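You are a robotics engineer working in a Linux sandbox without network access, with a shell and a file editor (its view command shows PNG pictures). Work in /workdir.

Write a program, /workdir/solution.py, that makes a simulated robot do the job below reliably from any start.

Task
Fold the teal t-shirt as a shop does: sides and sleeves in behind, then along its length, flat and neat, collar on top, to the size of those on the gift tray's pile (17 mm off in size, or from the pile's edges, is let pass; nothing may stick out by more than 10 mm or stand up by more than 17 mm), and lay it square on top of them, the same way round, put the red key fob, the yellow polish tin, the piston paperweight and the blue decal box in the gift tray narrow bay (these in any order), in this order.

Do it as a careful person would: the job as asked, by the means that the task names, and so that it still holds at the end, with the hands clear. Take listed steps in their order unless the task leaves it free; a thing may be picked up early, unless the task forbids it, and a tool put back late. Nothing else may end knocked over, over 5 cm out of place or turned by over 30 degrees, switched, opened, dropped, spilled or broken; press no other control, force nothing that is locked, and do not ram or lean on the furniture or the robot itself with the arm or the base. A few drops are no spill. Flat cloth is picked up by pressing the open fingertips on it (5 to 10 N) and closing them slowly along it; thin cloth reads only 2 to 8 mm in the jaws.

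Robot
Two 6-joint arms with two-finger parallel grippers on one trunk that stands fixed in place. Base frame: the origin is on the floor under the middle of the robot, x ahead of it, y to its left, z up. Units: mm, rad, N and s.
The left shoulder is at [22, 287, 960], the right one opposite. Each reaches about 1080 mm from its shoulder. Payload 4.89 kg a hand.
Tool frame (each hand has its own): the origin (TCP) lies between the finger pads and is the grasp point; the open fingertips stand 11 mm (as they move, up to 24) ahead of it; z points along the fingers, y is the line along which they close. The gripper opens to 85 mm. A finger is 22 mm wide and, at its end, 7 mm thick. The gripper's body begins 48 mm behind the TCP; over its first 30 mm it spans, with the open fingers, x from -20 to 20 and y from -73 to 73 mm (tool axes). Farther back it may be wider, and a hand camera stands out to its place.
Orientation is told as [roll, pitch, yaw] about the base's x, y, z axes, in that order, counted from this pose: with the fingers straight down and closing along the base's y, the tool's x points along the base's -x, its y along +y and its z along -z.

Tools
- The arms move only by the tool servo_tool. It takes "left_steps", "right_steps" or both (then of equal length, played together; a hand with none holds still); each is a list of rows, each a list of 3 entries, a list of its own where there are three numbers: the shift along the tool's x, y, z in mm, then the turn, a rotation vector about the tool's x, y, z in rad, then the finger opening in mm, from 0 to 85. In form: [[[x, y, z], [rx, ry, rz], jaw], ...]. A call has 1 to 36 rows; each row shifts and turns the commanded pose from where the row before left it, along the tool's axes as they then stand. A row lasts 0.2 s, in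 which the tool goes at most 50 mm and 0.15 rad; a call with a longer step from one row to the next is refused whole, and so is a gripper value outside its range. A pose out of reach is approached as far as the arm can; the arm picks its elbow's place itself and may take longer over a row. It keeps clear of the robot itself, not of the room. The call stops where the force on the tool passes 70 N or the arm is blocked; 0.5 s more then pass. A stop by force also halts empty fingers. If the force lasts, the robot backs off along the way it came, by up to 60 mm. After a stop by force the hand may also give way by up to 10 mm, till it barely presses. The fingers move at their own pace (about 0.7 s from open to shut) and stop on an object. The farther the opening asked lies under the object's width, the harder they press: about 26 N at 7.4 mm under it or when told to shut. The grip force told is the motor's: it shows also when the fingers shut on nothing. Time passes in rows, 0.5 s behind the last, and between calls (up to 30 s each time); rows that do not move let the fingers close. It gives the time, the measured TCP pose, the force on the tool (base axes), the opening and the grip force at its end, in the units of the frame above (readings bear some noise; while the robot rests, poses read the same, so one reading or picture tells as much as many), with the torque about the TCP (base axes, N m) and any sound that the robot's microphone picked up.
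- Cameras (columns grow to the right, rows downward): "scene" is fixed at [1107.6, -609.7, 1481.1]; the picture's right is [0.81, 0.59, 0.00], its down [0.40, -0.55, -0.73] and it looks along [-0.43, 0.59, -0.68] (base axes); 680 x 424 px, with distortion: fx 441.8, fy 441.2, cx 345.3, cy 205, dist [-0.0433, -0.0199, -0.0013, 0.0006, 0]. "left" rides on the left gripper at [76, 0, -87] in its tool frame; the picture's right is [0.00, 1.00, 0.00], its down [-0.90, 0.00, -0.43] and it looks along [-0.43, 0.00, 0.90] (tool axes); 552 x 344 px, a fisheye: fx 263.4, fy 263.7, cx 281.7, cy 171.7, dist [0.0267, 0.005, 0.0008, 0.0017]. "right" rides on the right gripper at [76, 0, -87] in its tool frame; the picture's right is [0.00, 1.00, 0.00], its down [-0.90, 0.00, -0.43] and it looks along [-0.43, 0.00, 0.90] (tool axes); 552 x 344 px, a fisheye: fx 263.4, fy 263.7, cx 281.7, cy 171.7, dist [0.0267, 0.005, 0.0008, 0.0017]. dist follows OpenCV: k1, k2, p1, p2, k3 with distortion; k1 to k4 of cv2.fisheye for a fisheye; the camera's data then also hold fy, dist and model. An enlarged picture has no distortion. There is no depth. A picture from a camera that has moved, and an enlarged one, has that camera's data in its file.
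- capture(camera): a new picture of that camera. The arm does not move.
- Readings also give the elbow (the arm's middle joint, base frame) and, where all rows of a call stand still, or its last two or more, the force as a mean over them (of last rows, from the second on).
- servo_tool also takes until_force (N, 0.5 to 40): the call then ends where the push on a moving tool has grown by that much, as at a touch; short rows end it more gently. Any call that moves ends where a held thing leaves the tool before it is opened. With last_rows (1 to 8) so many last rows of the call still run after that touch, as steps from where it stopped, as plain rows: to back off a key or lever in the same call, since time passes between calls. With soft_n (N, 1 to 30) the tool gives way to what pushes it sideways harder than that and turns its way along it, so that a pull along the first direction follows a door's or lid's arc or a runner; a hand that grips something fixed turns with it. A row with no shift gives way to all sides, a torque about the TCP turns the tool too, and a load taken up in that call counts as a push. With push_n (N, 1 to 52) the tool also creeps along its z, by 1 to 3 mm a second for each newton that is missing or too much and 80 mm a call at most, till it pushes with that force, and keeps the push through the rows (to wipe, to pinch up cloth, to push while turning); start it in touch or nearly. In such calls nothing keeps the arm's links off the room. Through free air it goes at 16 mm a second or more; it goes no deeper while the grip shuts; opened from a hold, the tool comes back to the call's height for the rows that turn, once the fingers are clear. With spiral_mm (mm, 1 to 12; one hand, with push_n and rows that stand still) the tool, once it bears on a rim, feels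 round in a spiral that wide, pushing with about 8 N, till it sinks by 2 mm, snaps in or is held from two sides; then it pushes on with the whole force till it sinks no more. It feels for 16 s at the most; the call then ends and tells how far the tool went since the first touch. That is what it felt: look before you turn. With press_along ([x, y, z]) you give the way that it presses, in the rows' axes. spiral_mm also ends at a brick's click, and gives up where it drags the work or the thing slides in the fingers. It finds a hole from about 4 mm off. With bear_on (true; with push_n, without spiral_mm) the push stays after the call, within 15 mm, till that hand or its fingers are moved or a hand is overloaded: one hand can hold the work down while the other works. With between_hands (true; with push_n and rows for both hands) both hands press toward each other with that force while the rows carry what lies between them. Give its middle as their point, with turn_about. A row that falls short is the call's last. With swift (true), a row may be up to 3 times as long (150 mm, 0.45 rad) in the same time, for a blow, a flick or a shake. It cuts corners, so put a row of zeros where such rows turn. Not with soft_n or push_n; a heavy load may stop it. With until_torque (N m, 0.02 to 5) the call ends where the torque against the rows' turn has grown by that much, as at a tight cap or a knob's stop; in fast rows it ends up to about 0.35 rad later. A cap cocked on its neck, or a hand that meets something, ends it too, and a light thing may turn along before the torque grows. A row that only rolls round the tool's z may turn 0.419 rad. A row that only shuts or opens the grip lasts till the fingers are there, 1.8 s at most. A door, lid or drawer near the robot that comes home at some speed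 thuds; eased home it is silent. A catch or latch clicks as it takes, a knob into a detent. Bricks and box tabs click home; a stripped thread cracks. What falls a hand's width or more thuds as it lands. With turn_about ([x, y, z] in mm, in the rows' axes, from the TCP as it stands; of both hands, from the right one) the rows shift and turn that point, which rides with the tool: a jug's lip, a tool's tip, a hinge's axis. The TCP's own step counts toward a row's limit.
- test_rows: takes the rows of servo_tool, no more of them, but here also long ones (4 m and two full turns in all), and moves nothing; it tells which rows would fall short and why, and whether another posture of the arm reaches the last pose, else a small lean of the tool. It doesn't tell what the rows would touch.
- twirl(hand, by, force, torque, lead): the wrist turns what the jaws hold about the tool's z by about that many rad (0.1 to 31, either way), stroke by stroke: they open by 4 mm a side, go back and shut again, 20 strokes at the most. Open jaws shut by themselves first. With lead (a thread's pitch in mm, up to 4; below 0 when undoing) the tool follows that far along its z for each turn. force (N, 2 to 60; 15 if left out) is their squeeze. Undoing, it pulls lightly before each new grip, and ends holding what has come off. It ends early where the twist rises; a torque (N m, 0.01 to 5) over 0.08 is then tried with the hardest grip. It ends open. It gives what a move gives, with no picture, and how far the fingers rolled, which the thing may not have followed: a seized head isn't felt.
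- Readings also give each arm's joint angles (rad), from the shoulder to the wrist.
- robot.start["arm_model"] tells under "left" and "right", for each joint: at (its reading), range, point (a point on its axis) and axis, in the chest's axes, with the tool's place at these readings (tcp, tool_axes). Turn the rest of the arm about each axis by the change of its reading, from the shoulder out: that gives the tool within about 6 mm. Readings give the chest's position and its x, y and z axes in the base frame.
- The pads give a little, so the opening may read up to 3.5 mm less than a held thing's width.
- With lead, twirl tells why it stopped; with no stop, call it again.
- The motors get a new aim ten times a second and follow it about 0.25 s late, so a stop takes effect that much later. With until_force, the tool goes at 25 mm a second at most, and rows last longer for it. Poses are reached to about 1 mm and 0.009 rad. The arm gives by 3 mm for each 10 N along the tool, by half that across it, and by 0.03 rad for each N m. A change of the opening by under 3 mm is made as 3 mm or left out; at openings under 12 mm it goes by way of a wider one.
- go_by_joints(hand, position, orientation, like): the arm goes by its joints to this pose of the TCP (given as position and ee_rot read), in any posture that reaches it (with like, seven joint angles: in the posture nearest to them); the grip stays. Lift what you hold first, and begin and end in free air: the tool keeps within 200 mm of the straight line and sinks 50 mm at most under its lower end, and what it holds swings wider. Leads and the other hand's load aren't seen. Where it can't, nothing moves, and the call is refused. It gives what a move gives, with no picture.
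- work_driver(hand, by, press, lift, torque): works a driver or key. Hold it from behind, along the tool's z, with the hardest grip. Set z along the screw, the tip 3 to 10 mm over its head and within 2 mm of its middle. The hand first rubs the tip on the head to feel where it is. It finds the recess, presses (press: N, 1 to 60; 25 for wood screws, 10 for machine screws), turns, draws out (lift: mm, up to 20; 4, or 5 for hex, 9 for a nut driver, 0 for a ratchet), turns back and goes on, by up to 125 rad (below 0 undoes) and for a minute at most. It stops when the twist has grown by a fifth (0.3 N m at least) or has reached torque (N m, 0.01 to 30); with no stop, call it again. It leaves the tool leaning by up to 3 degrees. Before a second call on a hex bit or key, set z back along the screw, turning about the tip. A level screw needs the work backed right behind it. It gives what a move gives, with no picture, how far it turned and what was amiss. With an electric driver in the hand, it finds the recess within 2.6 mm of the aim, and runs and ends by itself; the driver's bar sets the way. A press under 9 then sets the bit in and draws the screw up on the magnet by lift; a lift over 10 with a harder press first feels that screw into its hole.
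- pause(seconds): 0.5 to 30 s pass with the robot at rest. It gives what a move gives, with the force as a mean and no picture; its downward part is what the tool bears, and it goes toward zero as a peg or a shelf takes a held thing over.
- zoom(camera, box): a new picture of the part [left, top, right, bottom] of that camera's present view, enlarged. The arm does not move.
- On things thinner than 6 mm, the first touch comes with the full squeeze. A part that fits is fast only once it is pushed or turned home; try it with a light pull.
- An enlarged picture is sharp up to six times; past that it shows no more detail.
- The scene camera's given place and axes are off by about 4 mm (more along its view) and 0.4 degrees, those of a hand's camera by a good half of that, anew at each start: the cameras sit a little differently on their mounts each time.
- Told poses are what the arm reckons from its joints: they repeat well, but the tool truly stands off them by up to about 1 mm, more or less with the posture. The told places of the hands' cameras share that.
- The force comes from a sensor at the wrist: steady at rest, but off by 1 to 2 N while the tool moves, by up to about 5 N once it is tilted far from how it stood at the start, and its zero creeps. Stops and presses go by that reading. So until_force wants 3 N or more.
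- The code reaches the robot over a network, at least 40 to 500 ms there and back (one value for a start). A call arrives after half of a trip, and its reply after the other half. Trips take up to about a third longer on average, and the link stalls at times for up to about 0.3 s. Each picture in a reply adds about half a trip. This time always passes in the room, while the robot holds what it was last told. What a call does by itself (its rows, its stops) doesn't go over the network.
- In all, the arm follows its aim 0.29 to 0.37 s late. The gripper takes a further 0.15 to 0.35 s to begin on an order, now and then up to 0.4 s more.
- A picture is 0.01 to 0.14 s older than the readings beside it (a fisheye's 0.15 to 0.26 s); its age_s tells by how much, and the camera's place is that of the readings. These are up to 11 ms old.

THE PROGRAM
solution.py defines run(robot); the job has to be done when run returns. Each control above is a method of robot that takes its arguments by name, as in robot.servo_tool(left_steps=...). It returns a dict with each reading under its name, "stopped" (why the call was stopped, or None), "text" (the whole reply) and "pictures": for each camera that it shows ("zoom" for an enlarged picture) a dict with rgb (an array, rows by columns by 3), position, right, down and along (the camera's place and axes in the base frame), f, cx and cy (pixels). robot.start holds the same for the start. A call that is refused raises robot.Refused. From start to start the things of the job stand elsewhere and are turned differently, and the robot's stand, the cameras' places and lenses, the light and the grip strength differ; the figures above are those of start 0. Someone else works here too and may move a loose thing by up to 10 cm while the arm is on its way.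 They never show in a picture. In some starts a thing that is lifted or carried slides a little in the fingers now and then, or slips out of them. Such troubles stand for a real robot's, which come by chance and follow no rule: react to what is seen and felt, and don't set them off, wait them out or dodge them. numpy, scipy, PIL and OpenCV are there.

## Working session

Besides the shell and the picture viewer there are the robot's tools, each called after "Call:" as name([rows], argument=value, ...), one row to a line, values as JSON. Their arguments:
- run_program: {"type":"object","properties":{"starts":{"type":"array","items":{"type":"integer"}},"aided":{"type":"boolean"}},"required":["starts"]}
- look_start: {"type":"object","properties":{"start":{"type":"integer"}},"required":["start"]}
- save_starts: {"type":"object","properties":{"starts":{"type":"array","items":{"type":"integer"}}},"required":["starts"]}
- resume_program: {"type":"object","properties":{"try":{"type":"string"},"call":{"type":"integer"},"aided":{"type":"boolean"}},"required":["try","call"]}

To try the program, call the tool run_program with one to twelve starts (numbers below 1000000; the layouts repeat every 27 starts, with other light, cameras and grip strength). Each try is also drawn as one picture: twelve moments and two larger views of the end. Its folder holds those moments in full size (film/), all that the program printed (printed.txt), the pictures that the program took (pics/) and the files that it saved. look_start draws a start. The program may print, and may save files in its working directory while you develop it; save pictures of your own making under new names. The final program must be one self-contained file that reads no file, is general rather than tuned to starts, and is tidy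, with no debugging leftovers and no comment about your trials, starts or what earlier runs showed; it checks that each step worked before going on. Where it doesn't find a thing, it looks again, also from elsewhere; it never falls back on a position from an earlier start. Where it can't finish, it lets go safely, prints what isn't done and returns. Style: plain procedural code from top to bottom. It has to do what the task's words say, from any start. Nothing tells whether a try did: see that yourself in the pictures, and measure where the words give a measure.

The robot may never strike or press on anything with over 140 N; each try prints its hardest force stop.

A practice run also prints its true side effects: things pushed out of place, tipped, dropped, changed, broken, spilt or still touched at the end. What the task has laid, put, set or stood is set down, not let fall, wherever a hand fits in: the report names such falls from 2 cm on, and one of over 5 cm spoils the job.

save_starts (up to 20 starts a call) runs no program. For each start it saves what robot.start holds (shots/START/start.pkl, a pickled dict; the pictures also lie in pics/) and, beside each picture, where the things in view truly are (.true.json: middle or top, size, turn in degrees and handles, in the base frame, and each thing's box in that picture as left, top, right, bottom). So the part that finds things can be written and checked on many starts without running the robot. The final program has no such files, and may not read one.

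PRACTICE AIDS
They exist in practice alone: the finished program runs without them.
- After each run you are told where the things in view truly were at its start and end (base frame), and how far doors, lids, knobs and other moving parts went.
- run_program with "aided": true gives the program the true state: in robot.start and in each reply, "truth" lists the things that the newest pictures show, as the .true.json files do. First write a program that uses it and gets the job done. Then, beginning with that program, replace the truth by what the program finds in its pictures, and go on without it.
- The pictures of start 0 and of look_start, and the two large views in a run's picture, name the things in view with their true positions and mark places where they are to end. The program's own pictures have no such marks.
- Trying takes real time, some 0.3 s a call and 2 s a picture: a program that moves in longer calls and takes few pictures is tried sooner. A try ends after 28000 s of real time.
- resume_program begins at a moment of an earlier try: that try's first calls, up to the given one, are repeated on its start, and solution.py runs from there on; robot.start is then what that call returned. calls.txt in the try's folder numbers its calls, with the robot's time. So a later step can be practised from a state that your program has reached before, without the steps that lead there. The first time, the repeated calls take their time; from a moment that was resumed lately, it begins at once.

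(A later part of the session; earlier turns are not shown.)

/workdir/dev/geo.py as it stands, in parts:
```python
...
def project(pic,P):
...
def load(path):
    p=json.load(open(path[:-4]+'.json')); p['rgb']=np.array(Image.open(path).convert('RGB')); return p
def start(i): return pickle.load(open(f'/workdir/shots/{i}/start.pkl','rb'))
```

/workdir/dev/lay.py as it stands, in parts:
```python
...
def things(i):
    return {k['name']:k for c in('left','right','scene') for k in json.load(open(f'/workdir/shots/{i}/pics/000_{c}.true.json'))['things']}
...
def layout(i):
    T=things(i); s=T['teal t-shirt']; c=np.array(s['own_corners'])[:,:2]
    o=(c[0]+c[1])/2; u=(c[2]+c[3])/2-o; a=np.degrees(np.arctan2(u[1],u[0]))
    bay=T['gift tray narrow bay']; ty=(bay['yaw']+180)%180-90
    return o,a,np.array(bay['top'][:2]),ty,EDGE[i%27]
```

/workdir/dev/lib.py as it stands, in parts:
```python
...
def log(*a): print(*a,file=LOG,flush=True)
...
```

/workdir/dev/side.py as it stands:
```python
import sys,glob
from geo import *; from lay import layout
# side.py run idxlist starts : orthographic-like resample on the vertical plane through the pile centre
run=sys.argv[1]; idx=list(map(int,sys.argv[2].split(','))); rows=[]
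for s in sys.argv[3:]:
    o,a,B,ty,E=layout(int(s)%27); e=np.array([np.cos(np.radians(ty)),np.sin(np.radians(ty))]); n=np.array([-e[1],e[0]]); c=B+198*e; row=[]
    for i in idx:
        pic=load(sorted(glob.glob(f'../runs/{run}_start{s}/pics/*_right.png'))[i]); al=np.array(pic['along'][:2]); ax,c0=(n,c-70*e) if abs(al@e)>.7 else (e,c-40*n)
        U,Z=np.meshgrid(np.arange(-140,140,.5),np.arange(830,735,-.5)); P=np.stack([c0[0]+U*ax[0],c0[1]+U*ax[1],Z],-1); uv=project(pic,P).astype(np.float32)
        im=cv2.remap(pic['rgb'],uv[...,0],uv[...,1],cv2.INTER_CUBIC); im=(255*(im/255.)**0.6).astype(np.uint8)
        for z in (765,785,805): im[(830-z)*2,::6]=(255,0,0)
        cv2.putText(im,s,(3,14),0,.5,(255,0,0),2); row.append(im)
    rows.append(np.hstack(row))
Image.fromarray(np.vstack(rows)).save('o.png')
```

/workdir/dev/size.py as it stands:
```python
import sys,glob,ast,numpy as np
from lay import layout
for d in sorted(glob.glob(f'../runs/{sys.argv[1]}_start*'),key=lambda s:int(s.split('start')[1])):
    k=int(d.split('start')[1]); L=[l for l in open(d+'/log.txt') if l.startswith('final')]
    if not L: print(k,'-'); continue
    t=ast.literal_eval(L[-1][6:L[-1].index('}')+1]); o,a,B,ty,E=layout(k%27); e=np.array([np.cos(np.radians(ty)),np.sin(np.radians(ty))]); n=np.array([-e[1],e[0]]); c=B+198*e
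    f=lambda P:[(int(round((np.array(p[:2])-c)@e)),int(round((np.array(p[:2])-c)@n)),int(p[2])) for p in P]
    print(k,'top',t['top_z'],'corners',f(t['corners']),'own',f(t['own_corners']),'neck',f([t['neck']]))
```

Call:
run_program(starts=[1,5,8,14,16,18,19,21,23,24,26,11], aided=true)

```text
start 1: the program ran to its end; ended at 134 s after 39 calls; force stops 0; side effects: none; picture: runs/016_start1/film.png
truly, at the start (base frame, mm): teal t-shirt middle [882.0, 374.0, 742.0], its own corners (two of the hem, then the upper outer ends) [[686.0, 581.0, 742.0], [623.0, 254.0, 742.0], [947.0, 104.0, 743.0], [1042.0, 600.0, 743.0]], the middle of its top edge [1081.0, 335.0, 742.0], 100% lying open; red key fob middle [912.0, -321.0, 748.0], turned -43.0 degrees; gift tray narrow bay top [691.0, -116.0, 744.0], turned -87.0 degrees; yellow polish tin middle [721.0, -355.0, 751.0], turned 69.0 degrees; piston paperweight middle [670.0, -445.0, 759.0], turned -108.0 degrees; blue decal box middle [828.0, -350.0, 750.0], turned -64.0 degrees
truly, at the end (base frame, mm): teal t-shirt middle [869.0, -111.0, 776.0], its own corners (two of the hem, then the upper outer ends) [[975.0, -76.0, 772.0], [958.0, -154.0, 774.0], [907.0, -67.0, 786.0], [918.0, -119.0, 770.0]], the middle of its top edge [978.0, -112.0, 771.0], 28% lying open; red key fob middle [912.0, -321.0, 748.0], turned -43.0 degrees; gift tray narrow bay top [691.0, -116.0, 744.0], turned -87.0 degrees; yellow polish tin middle [721.0, -355.0, 751.0], turned 69.0 degrees; piston paperweight middle [670.0, -445.0, 759.0], turned -108.0 degrees; blue decal box middle [828.0, -350.0, 750.0], turned -64.0 degrees; folded teal t-shirt middle [888.0, -105.0, 754.0], turned -88.0 degrees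; gift tray middle [846.0, -108.0, 751.0], turned -87.0 degrees

start 5: the program ran to its end; ended at 114 s after 39 calls; force stops 0; side effects: none; picture: runs/016_start5/film.png
truly, at the start (base frame, mm): teal t-shirt middle [843.0, 369.0, 742.0], its own corners (two of the hem, then the upper outer ends) [[609.0, 532.0, 742.0], [615.0, 199.0, 742.0], [962.0, 119.0, 743.0], [953.0, 623.0, 743.0]], the middle of its top edge [1046.0, 373.0, 742.0], 100% lying open; red key fob middle [839.0, -318.0, 748.0], turned -106.0 degrees; gift tray narrow bay top [698.0, -108.0, 744.0], turned -88.0 degrees; yellow polish tin middle [736.0, -318.0, 751.0], turned 96.0 degrees; piston paperweight middle [661.0, -372.0, 759.0], turned -21.0 degrees; blue decal box middle [775.0, -435.0, 750.0], turned 139.0 degrees
truly, at the end (base frame, mm): teal t-shirt middle [883.0, -109.0, 776.0], its own corners (two of the hem, then the upper outer ends) [[939.0, -86.0, 784.0], [965.0, -134.0, 775.0], [947.0, -104.0, 780.0], [944.0, -103.0, 771.0]], the middle of its top edge [998.0, -104.0, 766.0], 30% lying open; red key fob middle [839.0, -318.0, 748.0], turned -106.0 degrees; gift tray narrow bay top [698.0, -108.0, 744.0], turned -88.0 degrees; yellow polish tin middle [736.0, -318.0, 751.0], turned 96.0 degrees; piston paperweight middle [661.0, -372.0, 759.0], turned -21.0 degrees; blue decal box middle [775.0, -435.0, 750.0], turned 139.0 degrees; folded teal t-shirt middle [896.0, -100.0, 754.0], turned -89.0 degrees; gift tray middle [853.0, -103.0, 751.0], turned -88.0 degrees

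start 8: the program ran to its end; ended at 123 s after 39 calls; force stops 0; side effects: none; picture: runs/016_start8/film.png
truly, at the start (base frame, mm): teal t-shirt middle [889.0, 436.0, 742.0], its own corners (two of the hem, then the upper outer ends) [[675.0, 626.0, 742.0], [641.0, 295.0, 742.0], [976.0, 173.0, 743.0], [1029.0, 675.0, 743.0]], the middle of its top edge [1090.0, 415.0, 742.0], 100% lying open; red key fob middle [817.0, -199.0, 748.0], turned 2.0 degrees; gift tray narrow bay top [691.0, -1.0, 744.0], turned -90.0 degrees; yellow polish tin middle [691.0, -217.0, 751.0], turned -83.0 degrees; piston paperweight middle [715.0, -303.0, 759.0], turned -123.0 degrees; blue decal box middle [852.0, -286.0, 750.0], turned -167.0 degrees
truly, at the end (base frame, mm): teal t-shirt middle [876.0, -5.0, 776.0], its own corners (two of the hem, then the upper outer ends) [[951.0, 11.0, 777.0], [952.0, -58.0, 772.0], [940.0, 26.0, 785.0], [916.0, -7.0, 772.0]], the middle of its top edge [990.0, -6.0, 766.0], 30% lying open; red key fob middle [817.0, -199.0, 748.0], turned 2.0 degrees; gift tray narrow bay top [691.0, -1.0, 744.0], turned -90.0 degrees; yellow polish tin middle [691.0, -217.0, 751.0], turned -83.0 degrees; piston paperweight middle [715.0, -303.0, 759.0], turned -123.0 degrees; blue decal box middle [852.0, -286.0, 750.0], turned -167.0 degrees; folded teal t-shirt middle [889.0, 0.0, 754.0], turned -91.0 degrees; gift tray middle [846.0, -1.0, 751.0], turned -90.0 degrees

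start 14: the program ran to its end; ended at 145 s after 44 calls; force stops 0; side effects: none; picture: runs/016_start14/film.png
truly, at the start (base frame, mm): teal t-shirt middle [886.0, 397.0, 742.0], its own corners (two of the hem, then the upper outer ends) [[669.0, 583.0, 742.0], [640.0, 252.0, 742.0], [977.0, 136.0, 743.0], [1022.0, 638.0, 743.0]], the middle of its top edge [1087.0, 379.0, 742.0], 100% lying open; red key fob middle [822.0, -276.0, 748.0], turned -91.0 degrees; gift tray narrow bay top [695.0, -23.0, 744.0], turned -94.0 degrees; yellow polish tin middle [694.0, -374.0, 751.0], turned -166.0 degrees; piston paperweight middle [733.0, -293.0, 759.0], turned -141.0 degrees; blue decal box middle [827.0, -349.0, 750.0], turned 123.0 degrees
truly, at the end (base frame, mm): teal t-shirt middle [879.0, -39.0, 776.0], its own corners (two of the hem, then the upper outer ends) [[969.0, -27.0, 775.0], [961.0, -75.0, 772.0], [935.0, 3.0, 787.0], [929.0, -70.0, 772.0]], the middle of its top edge [997.0, -38.0, 766.0], 30% lying open; red key fob middle [822.0, -276.0, 748.0], turned -91.0 degrees; gift tray narrow bay top [695.0, -23.0, 744.0], turned -94.0 degrees; yellow polish tin middle [694.0, -374.0, 751.0], turned -166.0 degrees; piston paperweight middle [733.0, -293.0, 759.0], turned -141.0 degrees; blue decal box middle [827.0, -349.0, 750.0], turned 123.0 degrees; folded teal t-shirt middle [893.0, -35.0, 754.0], turned -94.0 degrees; gift tray middle [850.0, -34.0, 751.0], turned -94.0 degrees

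start 16: the program ran to its end; ended at 133 s after 44 calls; force stops 0; side effects: none; picture: runs/016_start16/film.png
truly, at the start (base frame, mm): teal t-shirt middle [871.0, 435.0, 742.0], its own corners (two of the hem, then the upper outer ends) [[615.0, 561.0, 742.0], [670.0, 232.0, 742.0], [1025.0, 205.0, 743.0], [943.0, 702.0, 743.0]], the middle of its top edge [1071.0, 468.0, 742.0], 100% lying open; red key fob middle [799.0, -249.0, 748.0], turned -98.0 degrees; gift tray narrow bay top [702.0, -63.0, 744.0], turned -83.0 degrees; yellow polish tin middle [691.0, -287.0, 751.0], turned 133.0 degrees; piston paperweight middle [762.0, -408.0, 759.0], turned -124.0 degrees; blue decal box middle [855.0, -330.0, 750.0], turned 113.0 degrees; gift tray middle [857.0, -44.0, 751.0], turned -83.0 degrees; folded teal t-shirt middle [899.0, -38.0, 754.0], turned -84.0 degrees
truly, at the end (base frame, mm): teal t-shirt middle [882.0, -43.0, 776.0], its own corners (two of the hem, then the upper outer ends) [[961.0, -3.0, 782.0], [970.0, -71.0, 769.0], [940.0, -5.0, 775.0], [925.0, -45.0, 770.0]], the middle of its top edge [994.0, -24.0, 766.0], 30% lying open; red key fob middle [799.0, -249.0, 748.0], turned -98.0 degrees; gift tray narrow bay top [702.0, -63.0, 744.0], turned -83.0 degrees; yellow polish tin middle [691.0, -287.0, 751.0], turned 133.0 degrees; piston paperweight middle [762.0, -408.0, 759.0], turned -124.0 degrees; blue decal box middle [855.0, -330.0, 750.0], turned 113.0 degrees; folded teal t-shirt middle [899.0, -38.0, 754.0], turned -84.0 degrees; gift tray middle [857.0, -44.0, 751.0], turned -83.0 degrees

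start 18: the program ran to its end; ended at 119 s after 39 calls; force stops 0; side effects: none; picture: runs/016_start18/film.png
truly, at the start (base frame, mm): teal t-shirt middle [858.0, 367.0, 742.0], its own corners (two of the hem, then the upper outer ends) [[628.0, 536.0, 742.0], [623.0, 203.0, 742.0], [968.0, 113.0, 743.0], [976.0, 617.0, 743.0]], the middle of its top edge [1060.0, 364.0, 742.0], 100% lying open; red key fob middle [948.0, -339.0, 748.0], turned -95.0 degrees; gift tray narrow bay top [712.0, -104.0, 744.0], turned -87.0 degrees; yellow polish tin middle [746.0, -321.0, 751.0], turned 7.0 degrees; piston paperweight middle [688.0, -397.0, 759.0], turned 9.0 degrees; blue decal box middle [869.0, -437.0, 750.0], turned -157.0 degrees; gift tray middle [867.0, -96.0, 751.0], turned -87.0 degrees
truly, at the end (base frame, mm): teal t-shirt middle [895.0, -95.0, 776.0], its own corners (two of the hem, then the upper outer ends) [[983.0, -68.0, 773.0], [975.0, -119.0, 776.0], [950.0, -51.0, 780.0], [951.0, -89.0, 770.0]], the middle of its top edge [1007.0, -93.0, 766.0], 28% lying open; red key fob middle [948.0, -339.0, 748.0], turned -95.0 degrees; gift tray narrow bay top [712.0, -104.0, 744.0], turned -87.0 degrees; yellow polish tin middle [746.0, -321.0, 751.0], turned 7.0 degrees; piston paperweight middle [688.0, -397.0, 759.0], turned 9.0 degrees; blue decal box middle [869.0, -437.0, 750.0], turned -157.0 degrees; folded teal t-shirt middle [909.0, -93.0, 754.0], turned -88.0 degrees; gift tray middle [867.0, -96.0, 751.0], turned -87.0 degrees

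start 19: the program ran to its end; ended at 114 s after 39 calls; force stops 0; side effects: none; picture: runs/016_start19/film.png
truly, at the start (base frame, mm): teal t-shirt middle [876.0, 393.0, 742.0], its own corners (two of the hem, then the upper outer ends) [[653.0, 573.0, 742.0], [635.0, 240.0, 742.0], [975.0, 135.0, 743.0], [1004.0, 639.0, 743.0]], the middle of its top edge [1078.0, 382.0, 742.0], 100% lying open; red key fob middle [943.0, -343.0, 748.0], turned -95.0 degrees; gift tray narrow bay top [670.0, -82.0, 744.0], turned -90.0 degrees; yellow polish tin middle [709.0, -299.0, 751.0], turned 123.0 degrees; piston paperweight middle [649.0, -410.0, 759.0], turned -141.0 degrees; blue decal box middle [846.0, -392.0, 750.0], turned 134.0 degrees; gift tray middle [826.0, -82.0, 751.0], turned -90.0 degrees; folded teal t-shirt middle [868.0, -81.0, 754.0], turned -91.0 degrees
truly, at the end (base frame, mm): teal t-shirt middle [855.0, -82.0, 776.0], its own corners (two of the hem, then the upper outer ends) [[947.0, -67.0, 774.0], [946.0, -115.0, 772.0], [918.0, -55.0, 782.0], [919.0, -103.0, 770.0]], the middle of its top edge [968.0, -75.0, 766.0], 29% lying open; red key fob middle [943.0, -343.0, 748.0], turned -95.0 degrees; gift tray narrow bay top [670.0, -82.0, 744.0], turned -90.0 degrees; yellow polish tin middle [709.0, -299.0, 751.0], turned 123.0 degrees; piston paperweight middle [649.0, -410.0, 759.0], turned -141.0 degrees; blue decal box middle [846.0, -392.0, 750.0], turned 134.0 degrees; folded teal t-shirt middle [868.0, -81.0, 754.0], turned -91.0 degrees; gift tray middle [826.0, -82.0, 751.0], turned -90.0 degrees

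start 21: the program ran to its end; ended at 130 s after 39 calls; force stops 0; side effects: none; picture: runs/016_start21/film.png
truly, at the start (base frame, mm): teal t-shirt middle [847.0, 446.0, 742.0], its own corners (two of the hem, then the upper outer ends) [[615.0, 612.0, 742.0], [615.0, 279.0, 742.0], [961.0, 193.0, 743.0], [961.0, 698.0, 743.0]], the middle of its top edge [1049.0, 446.0, 742.0], 100% lying open; red key fob middle [837.0, -283.0, 748.0], turned 172.0 degrees; gift tray narrow bay top [719.0, -53.0, 744.0], turned -90.0 degrees; yellow polish tin middle [698.0, -267.0, 751.0], turned -52.0 degrees; piston paperweight middle [695.0, -406.0, 759.0], turned -178.0 degrees; blue decal box middle [781.0, -400.0, 750.0], turned -142.0 degrees
truly, at the end (base frame, mm): teal t-shirt middle [901.0, -55.0, 777.0], its own corners (two of the hem, then the upper outer ends) [[996.0, -32.0, 771.0], [975.0, -74.0, 774.0], [952.0, -21.0, 779.0], [951.0, -71.0, 776.0]], the middle of its top edge [1016.0, -60.0, 766.0], 29% lying open; red key fob middle [837.0, -283.0, 748.0], turned 172.0 degrees; gift tray narrow bay top [719.0, -53.0, 744.0], turned -90.0 degrees; yellow polish tin middle [698.0, -267.0, 751.0], turned -52.0 degrees; piston paperweight middle [695.0, -406.0, 759.0], turned -178.0 degrees; blue decal box middle [781.0, -400.0, 750.0], turned -142.0 degrees; folded teal t-shirt middle [917.0, -50.0, 754.0], turned -90.0 degrees; gift tray middle [874.0, -52.0, 751.0], turned -90.0 degrees

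start 23: the program ran to its end; ended at 141 s after 44 calls; force stops 0; side effects: none; picture: runs/016_start23/film.png
truly, at the start (base frame, mm): teal t-shirt middle [889.0, 470.0, 742.0], its own corners (two of the hem, then the upper outer ends) [[641.0, 611.0, 742.0], [677.0, 280.0, 742.0], [1031.0, 232.0, 743.0], [975.0, 733.0, 742.0]], the middle of its top edge [1091.0, 493.0, 742.0], 100% lying open; red key fob middle [850.0, -178.0, 748.0], turned -95.0 degrees; gift tray narrow bay top [691.0, 23.0, 744.0], turned -93.0 degrees; yellow polish tin middle [652.0, -200.0, 751.0], turned 108.0 degrees; piston paperweight middle [648.0, -294.0, 759.0], turned 59.0 degrees; blue decal box middle [778.0, -347.0, 750.0], turned -154.0 degrees; gift tray middle [847.0, 15.0, 751.0], turned -93.0 degrees
truly, at the end (base frame, mm): teal t-shirt middle [875.0, 12.0, 776.0], its own corners (two of the hem, then the upper outer ends) [[961.0, 25.0, 771.0], [958.0, -6.0, 772.0], [937.0, 49.0, 779.0], [936.0, 0.0, 772.0]], the middle of its top edge [990.0, -5.0, 766.0], 28% lying open; red key fob middle [850.0, -178.0, 748.0], turned -95.0 degrees; gift tray narrow bay top [691.0, 23.0, 744.0], turned -93.0 degrees; yellow polish tin middle [652.0, -200.0, 751.0], turned 108.0 degrees; piston paperweight middle [648.0, -294.0, 759.0], turned 59.0 degrees; blue decal box middle [778.0, -347.0, 750.0], turned -154.0 degrees; folded teal t-shirt middle [889.0, 14.0, 754.0], turned -94.0 degrees; gift tray middle [847.0, 15.0, 751.0], turned -93.0 degrees

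start 24: the program ran to its end; ended at 139 s after 44 calls; force stops 0; side effects: none; picture: runs/016_start24/film.png
truly, at the start (base frame, mm): teal t-shirt middle [874.0, 437.0, 742.0], its own corners (two of the hem, then the upper outer ends) [[619.0, 564.0, 742.0], [673.0, 235.0, 742.0], [1028.0, 206.0, 743.0], [947.0, 704.0, 743.0]], the middle of its top edge [1074.0, 469.0, 742.0], 100% lying open; red key fob middle [873.0, -290.0, 748.0], turned 59.0 degrees; gift tray narrow bay top [674.0, -38.0, 744.0], turned -94.0 degrees; yellow polish tin middle [746.0, -271.0, 751.0], turned -61.0 degrees; piston paperweight middle [643.0, -358.0, 759.0], turned -24.0 degrees; blue decal box middle [815.0, -372.0, 750.0], turned 86.0 degrees; gift tray middle [829.0, -47.0, 751.0], turned -94.0 degrees
truly, at the end (base frame, mm): teal t-shirt middle [857.0, -49.0, 776.0], its own corners (two of the hem, then the upper outer ends) [[950.0, -45.0, 774.0], [938.0, -72.0, 775.0], [916.0, -17.0, 782.0], [897.0, -80.0, 777.0]], the middle of its top edge [969.0, -55.0, 766.0], 29% lying open; red key fob middle [873.0, -290.0, 748.0], turned 59.0 degrees; gift tray narrow bay top [674.0, -38.0, 744.0], turned -94.0 degrees; yellow polish tin middle [746.0, -271.0, 751.0], turned -61.0 degrees; piston paperweight middle [643.0, -358.0, 759.0], turned -24.0 degrees; blue decal box middle [815.0, -372.0, 750.0], turned 86.0 degrees; folded teal t-shirt middle [872.0, -49.0, 754.0], turned -94.0 degrees; gift tray middle [829.0, -47.0, 751.0], turned -94.0 degrees

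start 26: the program ran to its end; ended at 152 s after 44 calls; force stops 0; side effects: none; picture: runs/016_start26/film.png
truly, at the start (base frame, mm): teal t-shirt middle [900.0, 409.0, 742.0], its own corners (two of the hem, then the upper outer ends) [[635.0, 514.0, 742.0], [716.0, 191.0, 742.0], [1073.0, 192.0, 743.0], [950.0, 681.0, 743.0]], the middle of its top edge [1097.0, 458.0, 742.0], 100% lying open; red key fob middle [762.0, -237.0, 748.0], turned -84.0 degrees; gift tray narrow bay top [674.0, -48.0, 744.0], turned -90.0 degrees; yellow polish tin middle [677.0, -283.0, 751.0], turned -7.0 degrees; piston paperweight middle [790.0, -343.0, 759.0], turned 147.0 degrees; blue decal box middle [683.0, -367.0, 750.0], turned 90.0 degrees
truly, at the end (base frame, mm): teal t-shirt middle [858.0, -47.0, 777.0], its own corners (two of the hem, then the upper outer ends) [[940.0, -43.0, 776.0], [937.0, -91.0, 773.0], [916.0, -16.0, 782.0], [918.0, -54.0, 772.0]], the middle of its top edge [971.0, -49.0, 766.0], 29% lying open; red key fob middle [762.0, -237.0, 748.0], turned -84.0 degrees; gift tray narrow bay top [674.0, -48.0, 744.0], turned -90.0 degrees; yellow polish tin middle [677.0, -283.0, 751.0], turned -7.0 degrees; piston paperweight middle [790.0, -343.0, 759.0], turned 147.0 degrees; blue decal box middle [683.0, -367.0, 750.0], turned 90.0 degrees; folded teal t-shirt middle [872.0, -48.0, 754.0], turned -91.0 degrees; gift tray middle [830.0, -49.0, 751.0], turned -90.0 degrees

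start 11: the program ran to its end; ended at 143 s after 44 calls; force stops 0; side effects: none; picture: runs/016_start11/film.png
truly, at the start (base frame, mm): teal t-shirt middle [846.0, 434.0, 742.0], its own corners (two of the hem, then the upper outer ends) [[624.0, 614.0, 742.0], [605.0, 282.0, 742.0], [945.0, 176.0, 743.0], [974.0, 680.0, 743.0]], the middle of its top edge [1048.0, 423.0, 742.0], 100% lying open; red key fob middle [814.0, -247.0, 748.0], turned -65.0 degrees; gift tray narrow bay top [752.0, -48.0, 744.0], turned -86.0 degrees; yellow polish tin middle [639.0, -191.0, 751.0], turned 49.0 degrees; piston paperweight middle [724.0, -314.0, 759.0], turned -168.0 degrees; blue decal box middle [916.0, -260.0, 750.0], turned -133.0 degrees; gift tray middle [907.0, -37.0, 751.0], turned -86.0 degrees
truly, at the end (base frame, mm): teal t-shirt middle [933.0, -35.0, 776.0], its own corners (two of the hem, then the upper outer ends) [[1016.0, 2.0, 773.0], [1016.0, -60.0, 775.0], [989.0, -3.0, 780.0], [980.0, -42.0, 770.0]], the middle of its top edge [1050.0, -24.0, 766.0], 31% lying open; red key fob middle [814.0, -247.0, 748.0], turned -65.0 degrees; gift tray narrow bay top [752.0, -48.0, 744.0], turned -86.0 degrees; yellow polish tin middle [639.0, -191.0, 751.0], turned 49.0 degrees; piston paperweight middle [724.0, -314.0, 759.0], turned -168.0 degrees; blue decal box middle [916.0, -260.0, 750.0], turned -133.0 degrees; folded teal t-shirt middle [949.0, -32.0, 754.0], turned -86.0 degrees; gift tray middle [907.0, -37.0, 751.0], turned -86.0 degrees
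```

```bash
cd /workdir/dev; cat > rep.py <<'E'
import sys,glob,ast,re,numpy as np
from geo import *; from lay import layout
from scipy import ndimage as ndi
def outline(f,c,e,z=783):
    n=np.array([-e[1],e[0]]); U,V=np.meshgrid(np.arange(-150,151.),np.arange(-140,141.),indexing='ij'); pic=load(f)
    uv=project(pic,np.stack([c[0]+U*e[0]+V*n[0],c[1]+U*e[1]+V*n[1],U*0+z],-1)).astype(np.float32); im=cv2.remap(pic['rgb'],uv[...,0],uv[...,1],cv2.INTER_LINEAR)
    r,g,b=np.moveaxis(im.astype(float),-1,0); m=(np.minimum(g,b)-r>0.22*np.maximum(g,b)+4)&(g>0.66*b)
    lab,_=ndi.label(ndi.binary_opening(m,iterations=2)); m=ndi.binary_fill_holes(lab==np.bincount(lab[lab>0]).argmax())
    return f'p {U[m].min():.0f}..{U[m].max():.0f} v {V[m].min():.0f}..{V[m].max():.0f} W={V[m].max()-V[m].min():.0f} w {[int(m[u+150].sum()) for u in (-95,-40,20,65)]}'
run=sys.argv[1]
for d in sorted(glob.glob(f'../runs/{run}_start*'),key=lambda s:int(s.split('start')[1])):
    k=int(d.split('start')[1]); L=open(d+'/log.txt').read().split('\n'); g=lambda p:[l for l in L if l.startswith(p)]
    o,a,B,ty,E=layout(k%27); e=np.array([np.cos(np.radians(ty)),np.sin(np.radians(ty))]); c=B+198*e; F=sorted(glob.glob(d+'/pics/*_right.png'))
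    tz=[re.search(r"top_z': (\d+)",l).group(1) for l in L if 'top_z' in l]
    print(k,[ast.literal_eval(l.split('widths')[1])[1::2] for l in g('seen')],' '.join(tz),*[' | '+outline(F[int(i)],c,e) for i in sys.argv[2:]],g('SHORT')+g('STOP'))
E
python3 rep.py 016 -3 -1; python3 fin.py 016 right -1 783 6; python3 - <<'E'
import subprocess,cv2,numpy as np
ims=[]
for grp in (['1','5','8','11'],['14','16','18','19'],['21','23','24','26']):
    subprocess.run(['python3','side.py','016','-2']+grp); ims.append(cv2.imread('o.png'))
cv2.imwrite('o.png',np.hstack(ims))
E
```

```text
1 [[178, 183, 177, 166]] 764 805 796  | p -125..99 v -103..100 W=203 w [185, 186, 193, 185]  | p -126..99 v -102..100 W=202 w [186, 188, 196, 185] []
5 [[181, 182, 174, 162]] 767 805 797  | p -118..116 v -108..94 W=202 w [186, 186, 196, 195]  | p -117..117 v -106..92 W=198 w [184, 186, 196, 193] []
8 [[175, 181, 177, 170]] 762 804 796  | p -118..113 v -106..95 W=201 w [179, 187, 198, 193]  | p -119..115 v -107..93 W=200 w [175, 186, 198, 194] []
11 [[181, 190, 180, 172], [182, 192, 184, 176]] 764 761 806 795  | p -121..107 v -98..103 W=201 w [192, 195, 199, 199]  | p -122..109 v -98..104 W=202 w [193, 192, 203, 200] []
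14 [[180, 183, 173, 165], [180, 184, 176, 168]] 763 759 799 794  | p -118..109 v -97..94 W=191 w [175, 183, 187, 189]  | p -117..111 v -97..95 W=192 w [179, 182, 189, 189] []
16 [[188, 195, 187, 178], [189, 198, 188, 182]] 762 762 809 801  | p -119..109 v -111..94 W=205 w [190, 193, 194, 196]  | p -117..110 v -111..92 W=203 w [190, 193, 196, 196] []
18 [[168, 171, 169, 167]] 763 799 794  | p -120..104 v -102..92 W=194 w [166, 173, 186, 195]  | p -119..106 v -99..94 W=193 w [164, 171, 184, 192] []
19 [[166, 175, 174, 166]] 765 803 796  | p -117..106 v -109..95 W=204 w [171, 185, 199, 200]  | p -116..108 v -108..94 W=202 w [170, 182, 197, 199] []
21 [[172, 180, 177, 172]] 763 802 795  | p -117..109 v -102..88 W=190 w [175, 180, 186, 186]  | p -116..107 v -101..89 W=190 w [173, 180, 187, 187] []
23 [[166, 174, 171, 169], [165, 173, 172, 172]] 764 762 801 798  | p -118..115 v -104..90 W=194 w [170, 175, 186, 192]  | p -119..116 v -104..90 W=194 w [166, 174, 186, 193] []
24 [[166, 174, 173, 170], [166, 174, 176, 176]] 763 763 798 794  | p -121..102 v -101..101 W=202 w [169, 179, 195, 203]  | p -119..103 v -98..102 W=200 w [173, 178, 192, 200] []
26 [[173, 179, 177, 175], [173, 179, 178, 178]] 764 764 801 794  | p -124..108 v -100..97 W=197 w [182, 187, 195, 197]  | p -124..109 v -101..97 W=198 w [181, 186, 194, 197] []
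```

View /workdir/dev/o2.png

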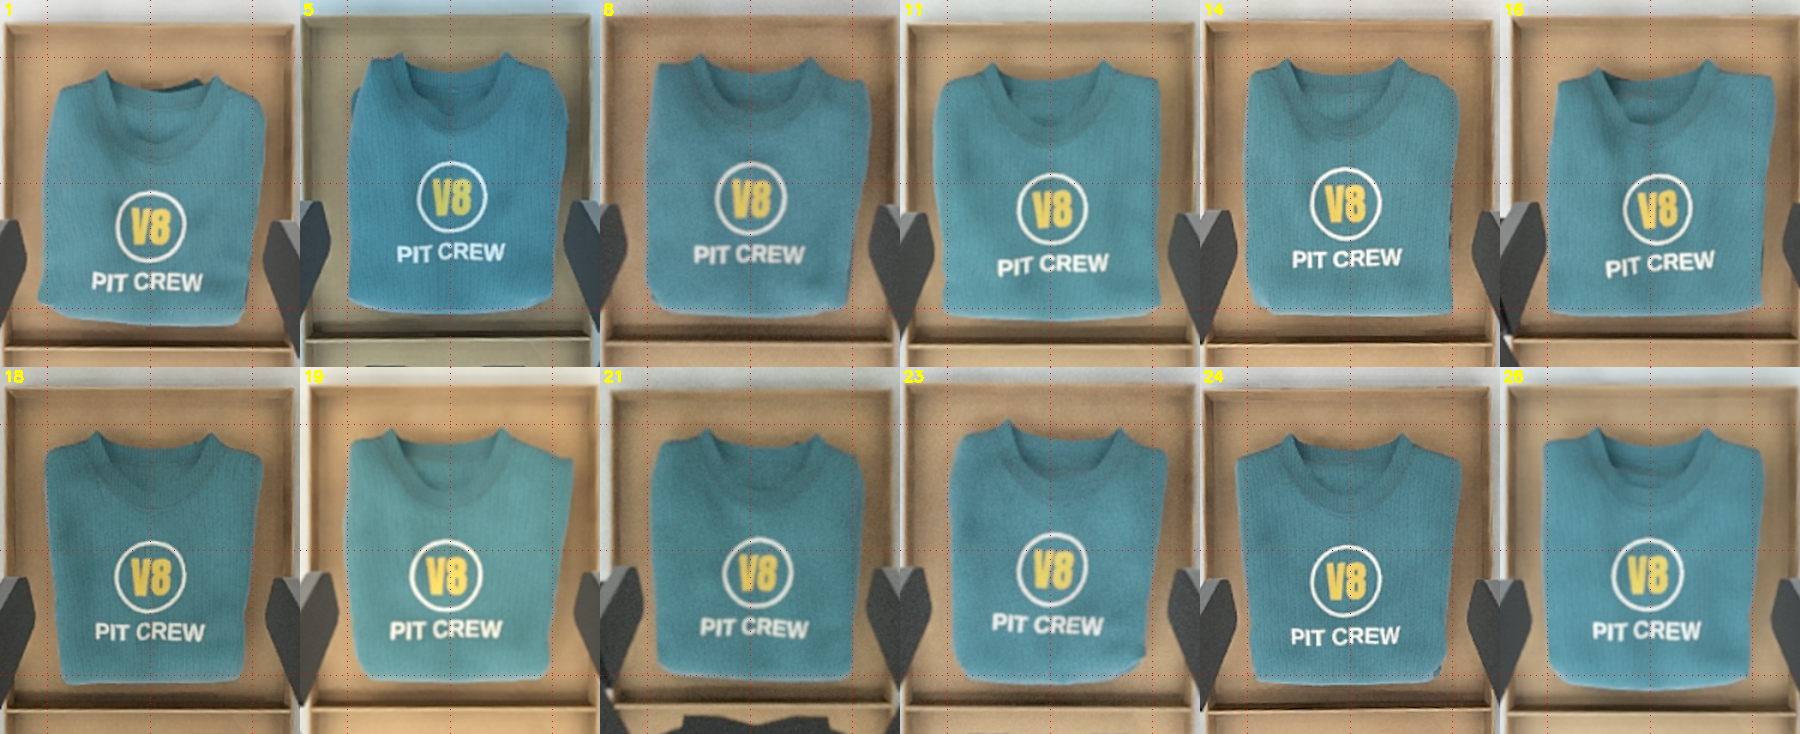

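View /workdir/dev/o.png

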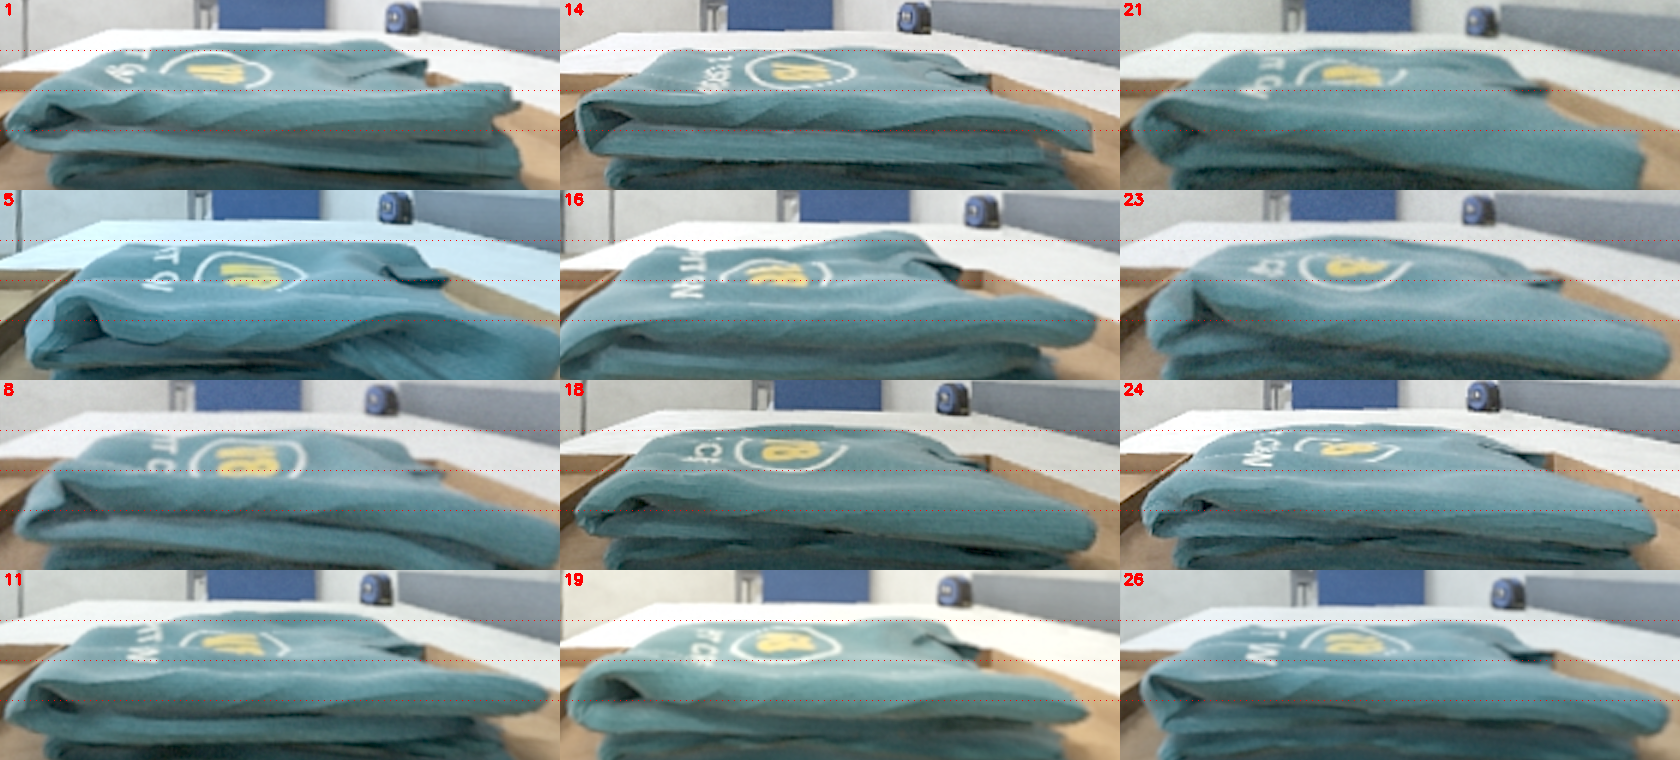

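```bash
cd /workdir/dev; python3 size.py 016 | sed 's/own.*neck/neck/' | head -6; cat geo.py lay.py | head -40; python3 - <<'E'
import glob
from geo import *; from lay import things
rows=[]
for name in ('piston paperweight','red key fob','yellow polish tin','blue decal box'):
    row=[]
    for s in (1,5,8,11,14,16,18,19,21,23,24,26):
        T=things(s); t=T[name] if isinstance(T,dict) else [k for k in T if k['name']==name][0]
        pic=load(sorted(glob.glob(f'../runs/016_start{s}/pics/*_right.png'))[2]); c=t['centre']
        U,V=np.meshgrid(np.arange(55,-55,-.75),np.arange(55,-55,-.75),indexing='ij'); uv=project(pic,np.stack([c[0]+U,c[1]+V,U*0+c[2]],-1)).astype(np.float32)
        row.append(cv2.remap(pic['rgb'],uv[...,0],uv[...,1],cv2.INTER_CUBIC))
    rows.append(np.hstack(row))
Image.fromarray(np.vstack(rows)).save('o.png')
E
```

```text
1 top 805.0 corners [(-113, -90, 776), (76, -101, 760), (87, 72, 800), (-100, 97, 770)] neck [(88, -11, 771)]
5 top 805.0 corners [(92, -100, 774), (106, 62, 796), (-107, 88, 776), (-107, -94, 767)] neck [(100, -5, 766)]
8 top 804.0 corners [(88, -107, 776), (104, 76, 795), (-102, 89, 781), (-115, -83, 775)] neck [(99, -4, 766)]
11 top 806.0 corners [(-117, -86, 775), (96, -96, 784), (90, 94, 796), (-111, 98, 786)] neck [(99, 2, 766)]
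14 top 799.0 corners [(90, -98, 768), (98, 90, 779), (-107, 84, 782), (-107, -91, 792)] neck [(102, 7, 766)]
16 top 809.0 corners [(-113, -99, 772), (92, -103, 787), (86, 81, 801), (-111, 97, 783)] neck [(96, 3, 766)]
import numpy as np, cv2, pickle, json
from PIL import Image
from scipy.spatial.transform import Rotation as Rot
def project(pic,P):
    P=np.asarray(P,float); d=P-np.asarray(pic['position'])
    x,y,z=d@np.asarray(pic['right']),d@np.asarray(pic['down']),d@np.asarray(pic['along'])
    zz=np.maximum(z,1e-6); a,b=x/zz,y/zz
    k=pic.get('dist')
    if k is not None and pic.get('model')=='fisheye':
        r=np.hypot(x,y)+1e-9; th=np.arctan2(r,z); t2=th*th
        td=th*(1+t2*(k[0]+t2*(k[1]+t2*(k[2]+t2*k[3]))))
        a,b=x/r*td,y/r*td
    elif k is not None:
        r2=np.minimum(a*a+b*b,1.6); s=1+r2*(k[0]+r2*(k[1]+r2*k[4]))
        a,b=a*s+2*k[2]*a*b+k[3]*(r2+2*a*a),b*s+k[2]*(r2+2*b*b)+2*k[3]*a*b
    return np.stack([pic['f']*a+pic['cx'],pic.get('fy',pic['f'])*b+pic['cy']],-1)
def ortho(pic,z,x0,x1,y0,y1,res=1.0):
    xs=np.arange(x1,x0,-res); ys=np.arange(y1,y0,-res)
    X,Y=np.meshgrid(xs,ys,indexing='ij')
    uv=project(pic,np.stack([X,Y,np.full_like(X,z)],-1)).astype(np.float32)
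    return cv2.remap(pic['rgb'],uv[...,0],uv[...,1],cv2.INTER_LINEAR)
def grid(im,x0,x1,y0,y1,res=1.0,step=100):
    im=im.copy()
    for x in range(int(np.ceil(x0/step)*step),int(x1),step):
        r=min(int((x1-x)/res),im.shape[0]-1); im[r,::3]=(255,0,255); cv2.putText(im,str(x),(0,r),0,.35,(255,0,0),1)
    for y in range(int(np.ceil(y0/step)*step),int(y1),step):
        c=min(int((y1-y)/res),im.shape[1]-1); im[::3,c]=(255,0,255); cv2.putText(im,str(y),(c,10),0,.35,(255,0,0),1)
    return im
def load(path):
    p=json.load(open(path[:-4]+'.json')); p['rgb']=np.array(Image.open(path).convert('RGB')); return p
def start(i): return pickle.load(open(f'/workdir/shots/{i}/start.pkl','rb'))
import json,numpy as np,pickle
def things(i):
    return {k['name']:k for c in('left','right','scene') for k in json.load(open(f'/workdir/shots/{i}/pics/000_{c}.true.json'))['things']}
EDGE={i:592 for i in range(27)}; EDGE.update({0:641,3:641,20:690})
def layout(i):
    T=things(i); s=T['teal t-shirt']; c=np.array(s['own_corners'])[:,:2]
    o=(c[0]+c[1])/2; u=(c[2]+c[3])/2-o; a=np.degrees(np.arctan2(u[1],u[0]))
    bay=T['gift tray narrow bay']; ty=(bay['yaw']+180)%180-90
    return o,a,np.array(bay['top'][:2]),ty,EDGE[i%27]
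```

View /workdir/dev/o.png

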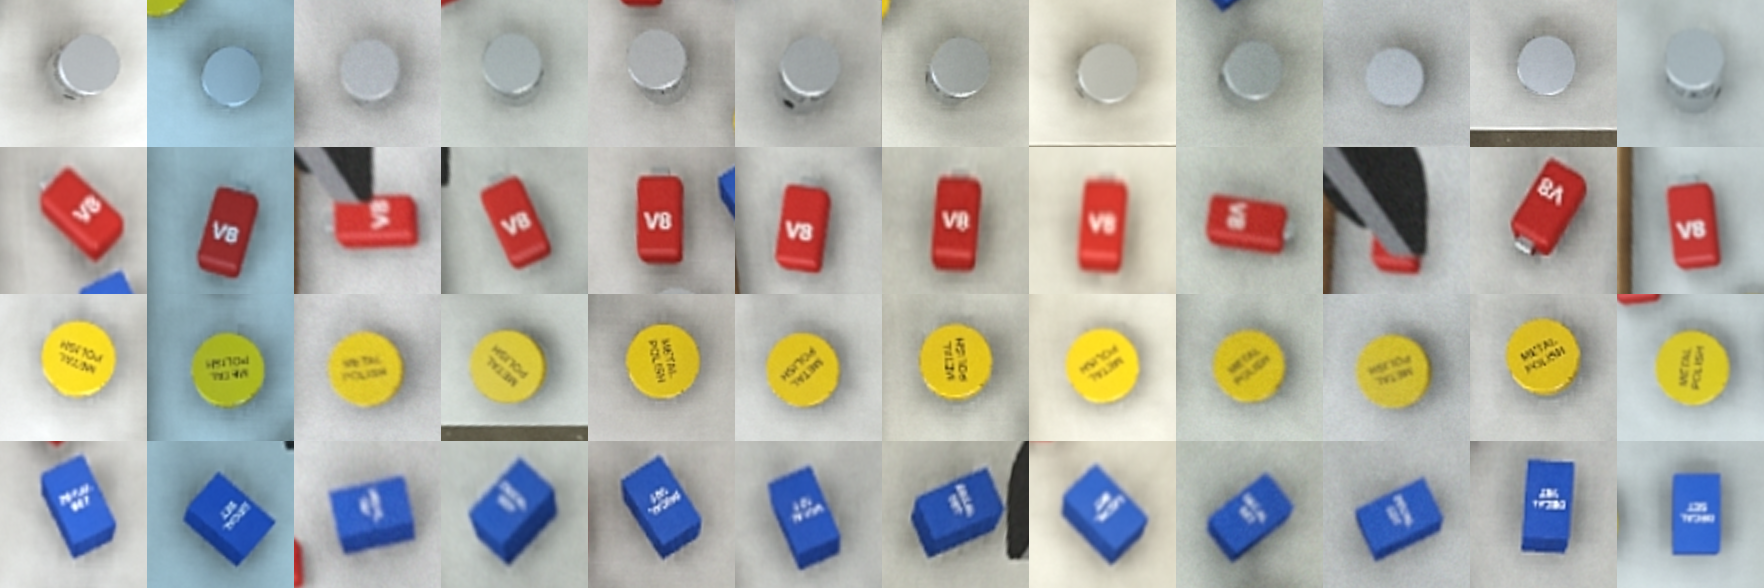

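```bash
cd /workdir/dev; python3 - <<'E'
import glob,os
from geo import *
D=np.diag([-1.,1,-1])
for s in sorted(map(int,os.listdir('../shots')))[::3]:
    r=start(s); o=[]
    for h in('left','right'):
        p=r['pictures'][h]; R=Rot.from_euler('xyz',r[h+'_ee_rot']).as_matrix()@D
        o+=[p['rgb'].shape[:2],round(p['f']),p.get('model'),(R.T@(np.array(p['position'])-r[h+'_position'])).round().tolist(),(R.T@np.array(p['along'])).round(2).tolist()]
    print(s,*o)
print(r['pictures']['left'].keys())
rows=[]
for s in (5,23):
    L=sorted(glob.glob(f'../runs/016_start{s}/pics/*_left.png')); R=sorted(glob.glob(f'../runs/016_start{s}/pics/*_right.png'))
    rows.append(np.hstack([cv2.imread(L[1]),cv2.imread(R[1]),cv2.imread(R[-1])]))
cv2.imwrite('o.png',np.vstack(rows))
E
```

```text
0 (344, 552) 263 fisheye [75.0, -0.0, -87.0] [-0.43, 0.0, 0.9] (344, 552) 263 fisheye [76.0, 1.0, -86.0] [-0.43, 0.0, 0.9]
3 (344, 552) 263 fisheye [76.0, -1.0, -87.0] [-0.43, 0.0, 0.9] (344, 552) 263 fisheye [75.0, 0.0, -87.0] [-0.43, 0.0, 0.9]
6 (344, 552) 263 fisheye [76.0, 0.0, -87.0] [-0.43, 0.0, 0.9] (344, 552) 263 fisheye [76.0, -1.0, -86.0] [-0.43, 0.0, 0.9]
9 (344, 552) 263 fisheye [75.0, -1.0, -87.0] [-0.43, -0.0, 0.9] (344, 552) 263 fisheye [75.0, 1.0, -86.0] [-0.43, -0.0, 0.9]
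12 (344, 552) 263 fisheye [76.0, 1.0, -87.0] [-0.43, -0.0, 0.9] (344, 552) 263 fisheye [77.0, -0.0, -87.0] [-0.43, -0.0, 0.9]
15 (344, 552) 263 fisheye [75.0, 0.0, -87.0] [-0.43, -0.0, 0.9] (344, 552) 263 fisheye [77.0, 1.0, -86.0] [-0.43, -0.0, 0.9]
18 (344, 552) 263 fisheye [75.0, 0.0, -87.0] [-0.43, -0.0, 0.9] (344, 552) 263 fisheye [76.0, 0.0, -87.0] [-0.43, -0.0, 0.9]
21 (344, 552) 263 fisheye [76.0, 1.0, -87.0] [-0.43, -0.0, 0.9] (344, 552) 263 fisheye [76.0, -1.0, -87.0] [-0.43, -0.0, 0.9]
24 (344, 552) 263 fisheye [77.0, -0.0, -86.0] [-0.43, -0.0, 0.9] (344, 552) 263 fisheye [75.0, -1.0, -86.0] [-0.43, -0.0, 0.9]
27 (344, 552) 263 fisheye [76.0, 0.0, -87.0] [-0.43, -0.0, 0.9] (344, 552) 263 fisheye [76.0, -1.0, -87.0] [-0.43, -0.0, 0.9]
108 (344, 552) 263 fisheye [75.0, 0.0, -87.0] [-0.43, -0.0, 0.9] (344, 552) 263 fisheye [76.0, 1.0, -86.0] [-0.43, 0.0, 0.9]
189 (344, 552) 263 fisheye [75.0, -0.0, -87.0] [-0.43, 0.0, 0.9] (344, 552) 263 fisheye [75.0, 1.0, -87.0] [-0.43, 0.0, 0.9]
270 (344, 552) 263 fisheye [76.0, 0.0, -87.0] [-0.43, 0.0, 0.9] (344, 552) 263 fisheye [76.0, -1.0, -87.0] [-0.43, 0.0, 0.9]
dict_keys(['position', 'right', 'down', 'along', 'f', 'cx', 'cy', 'fy', 'dist', 'model', 'age_s', 'rgb'])
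```

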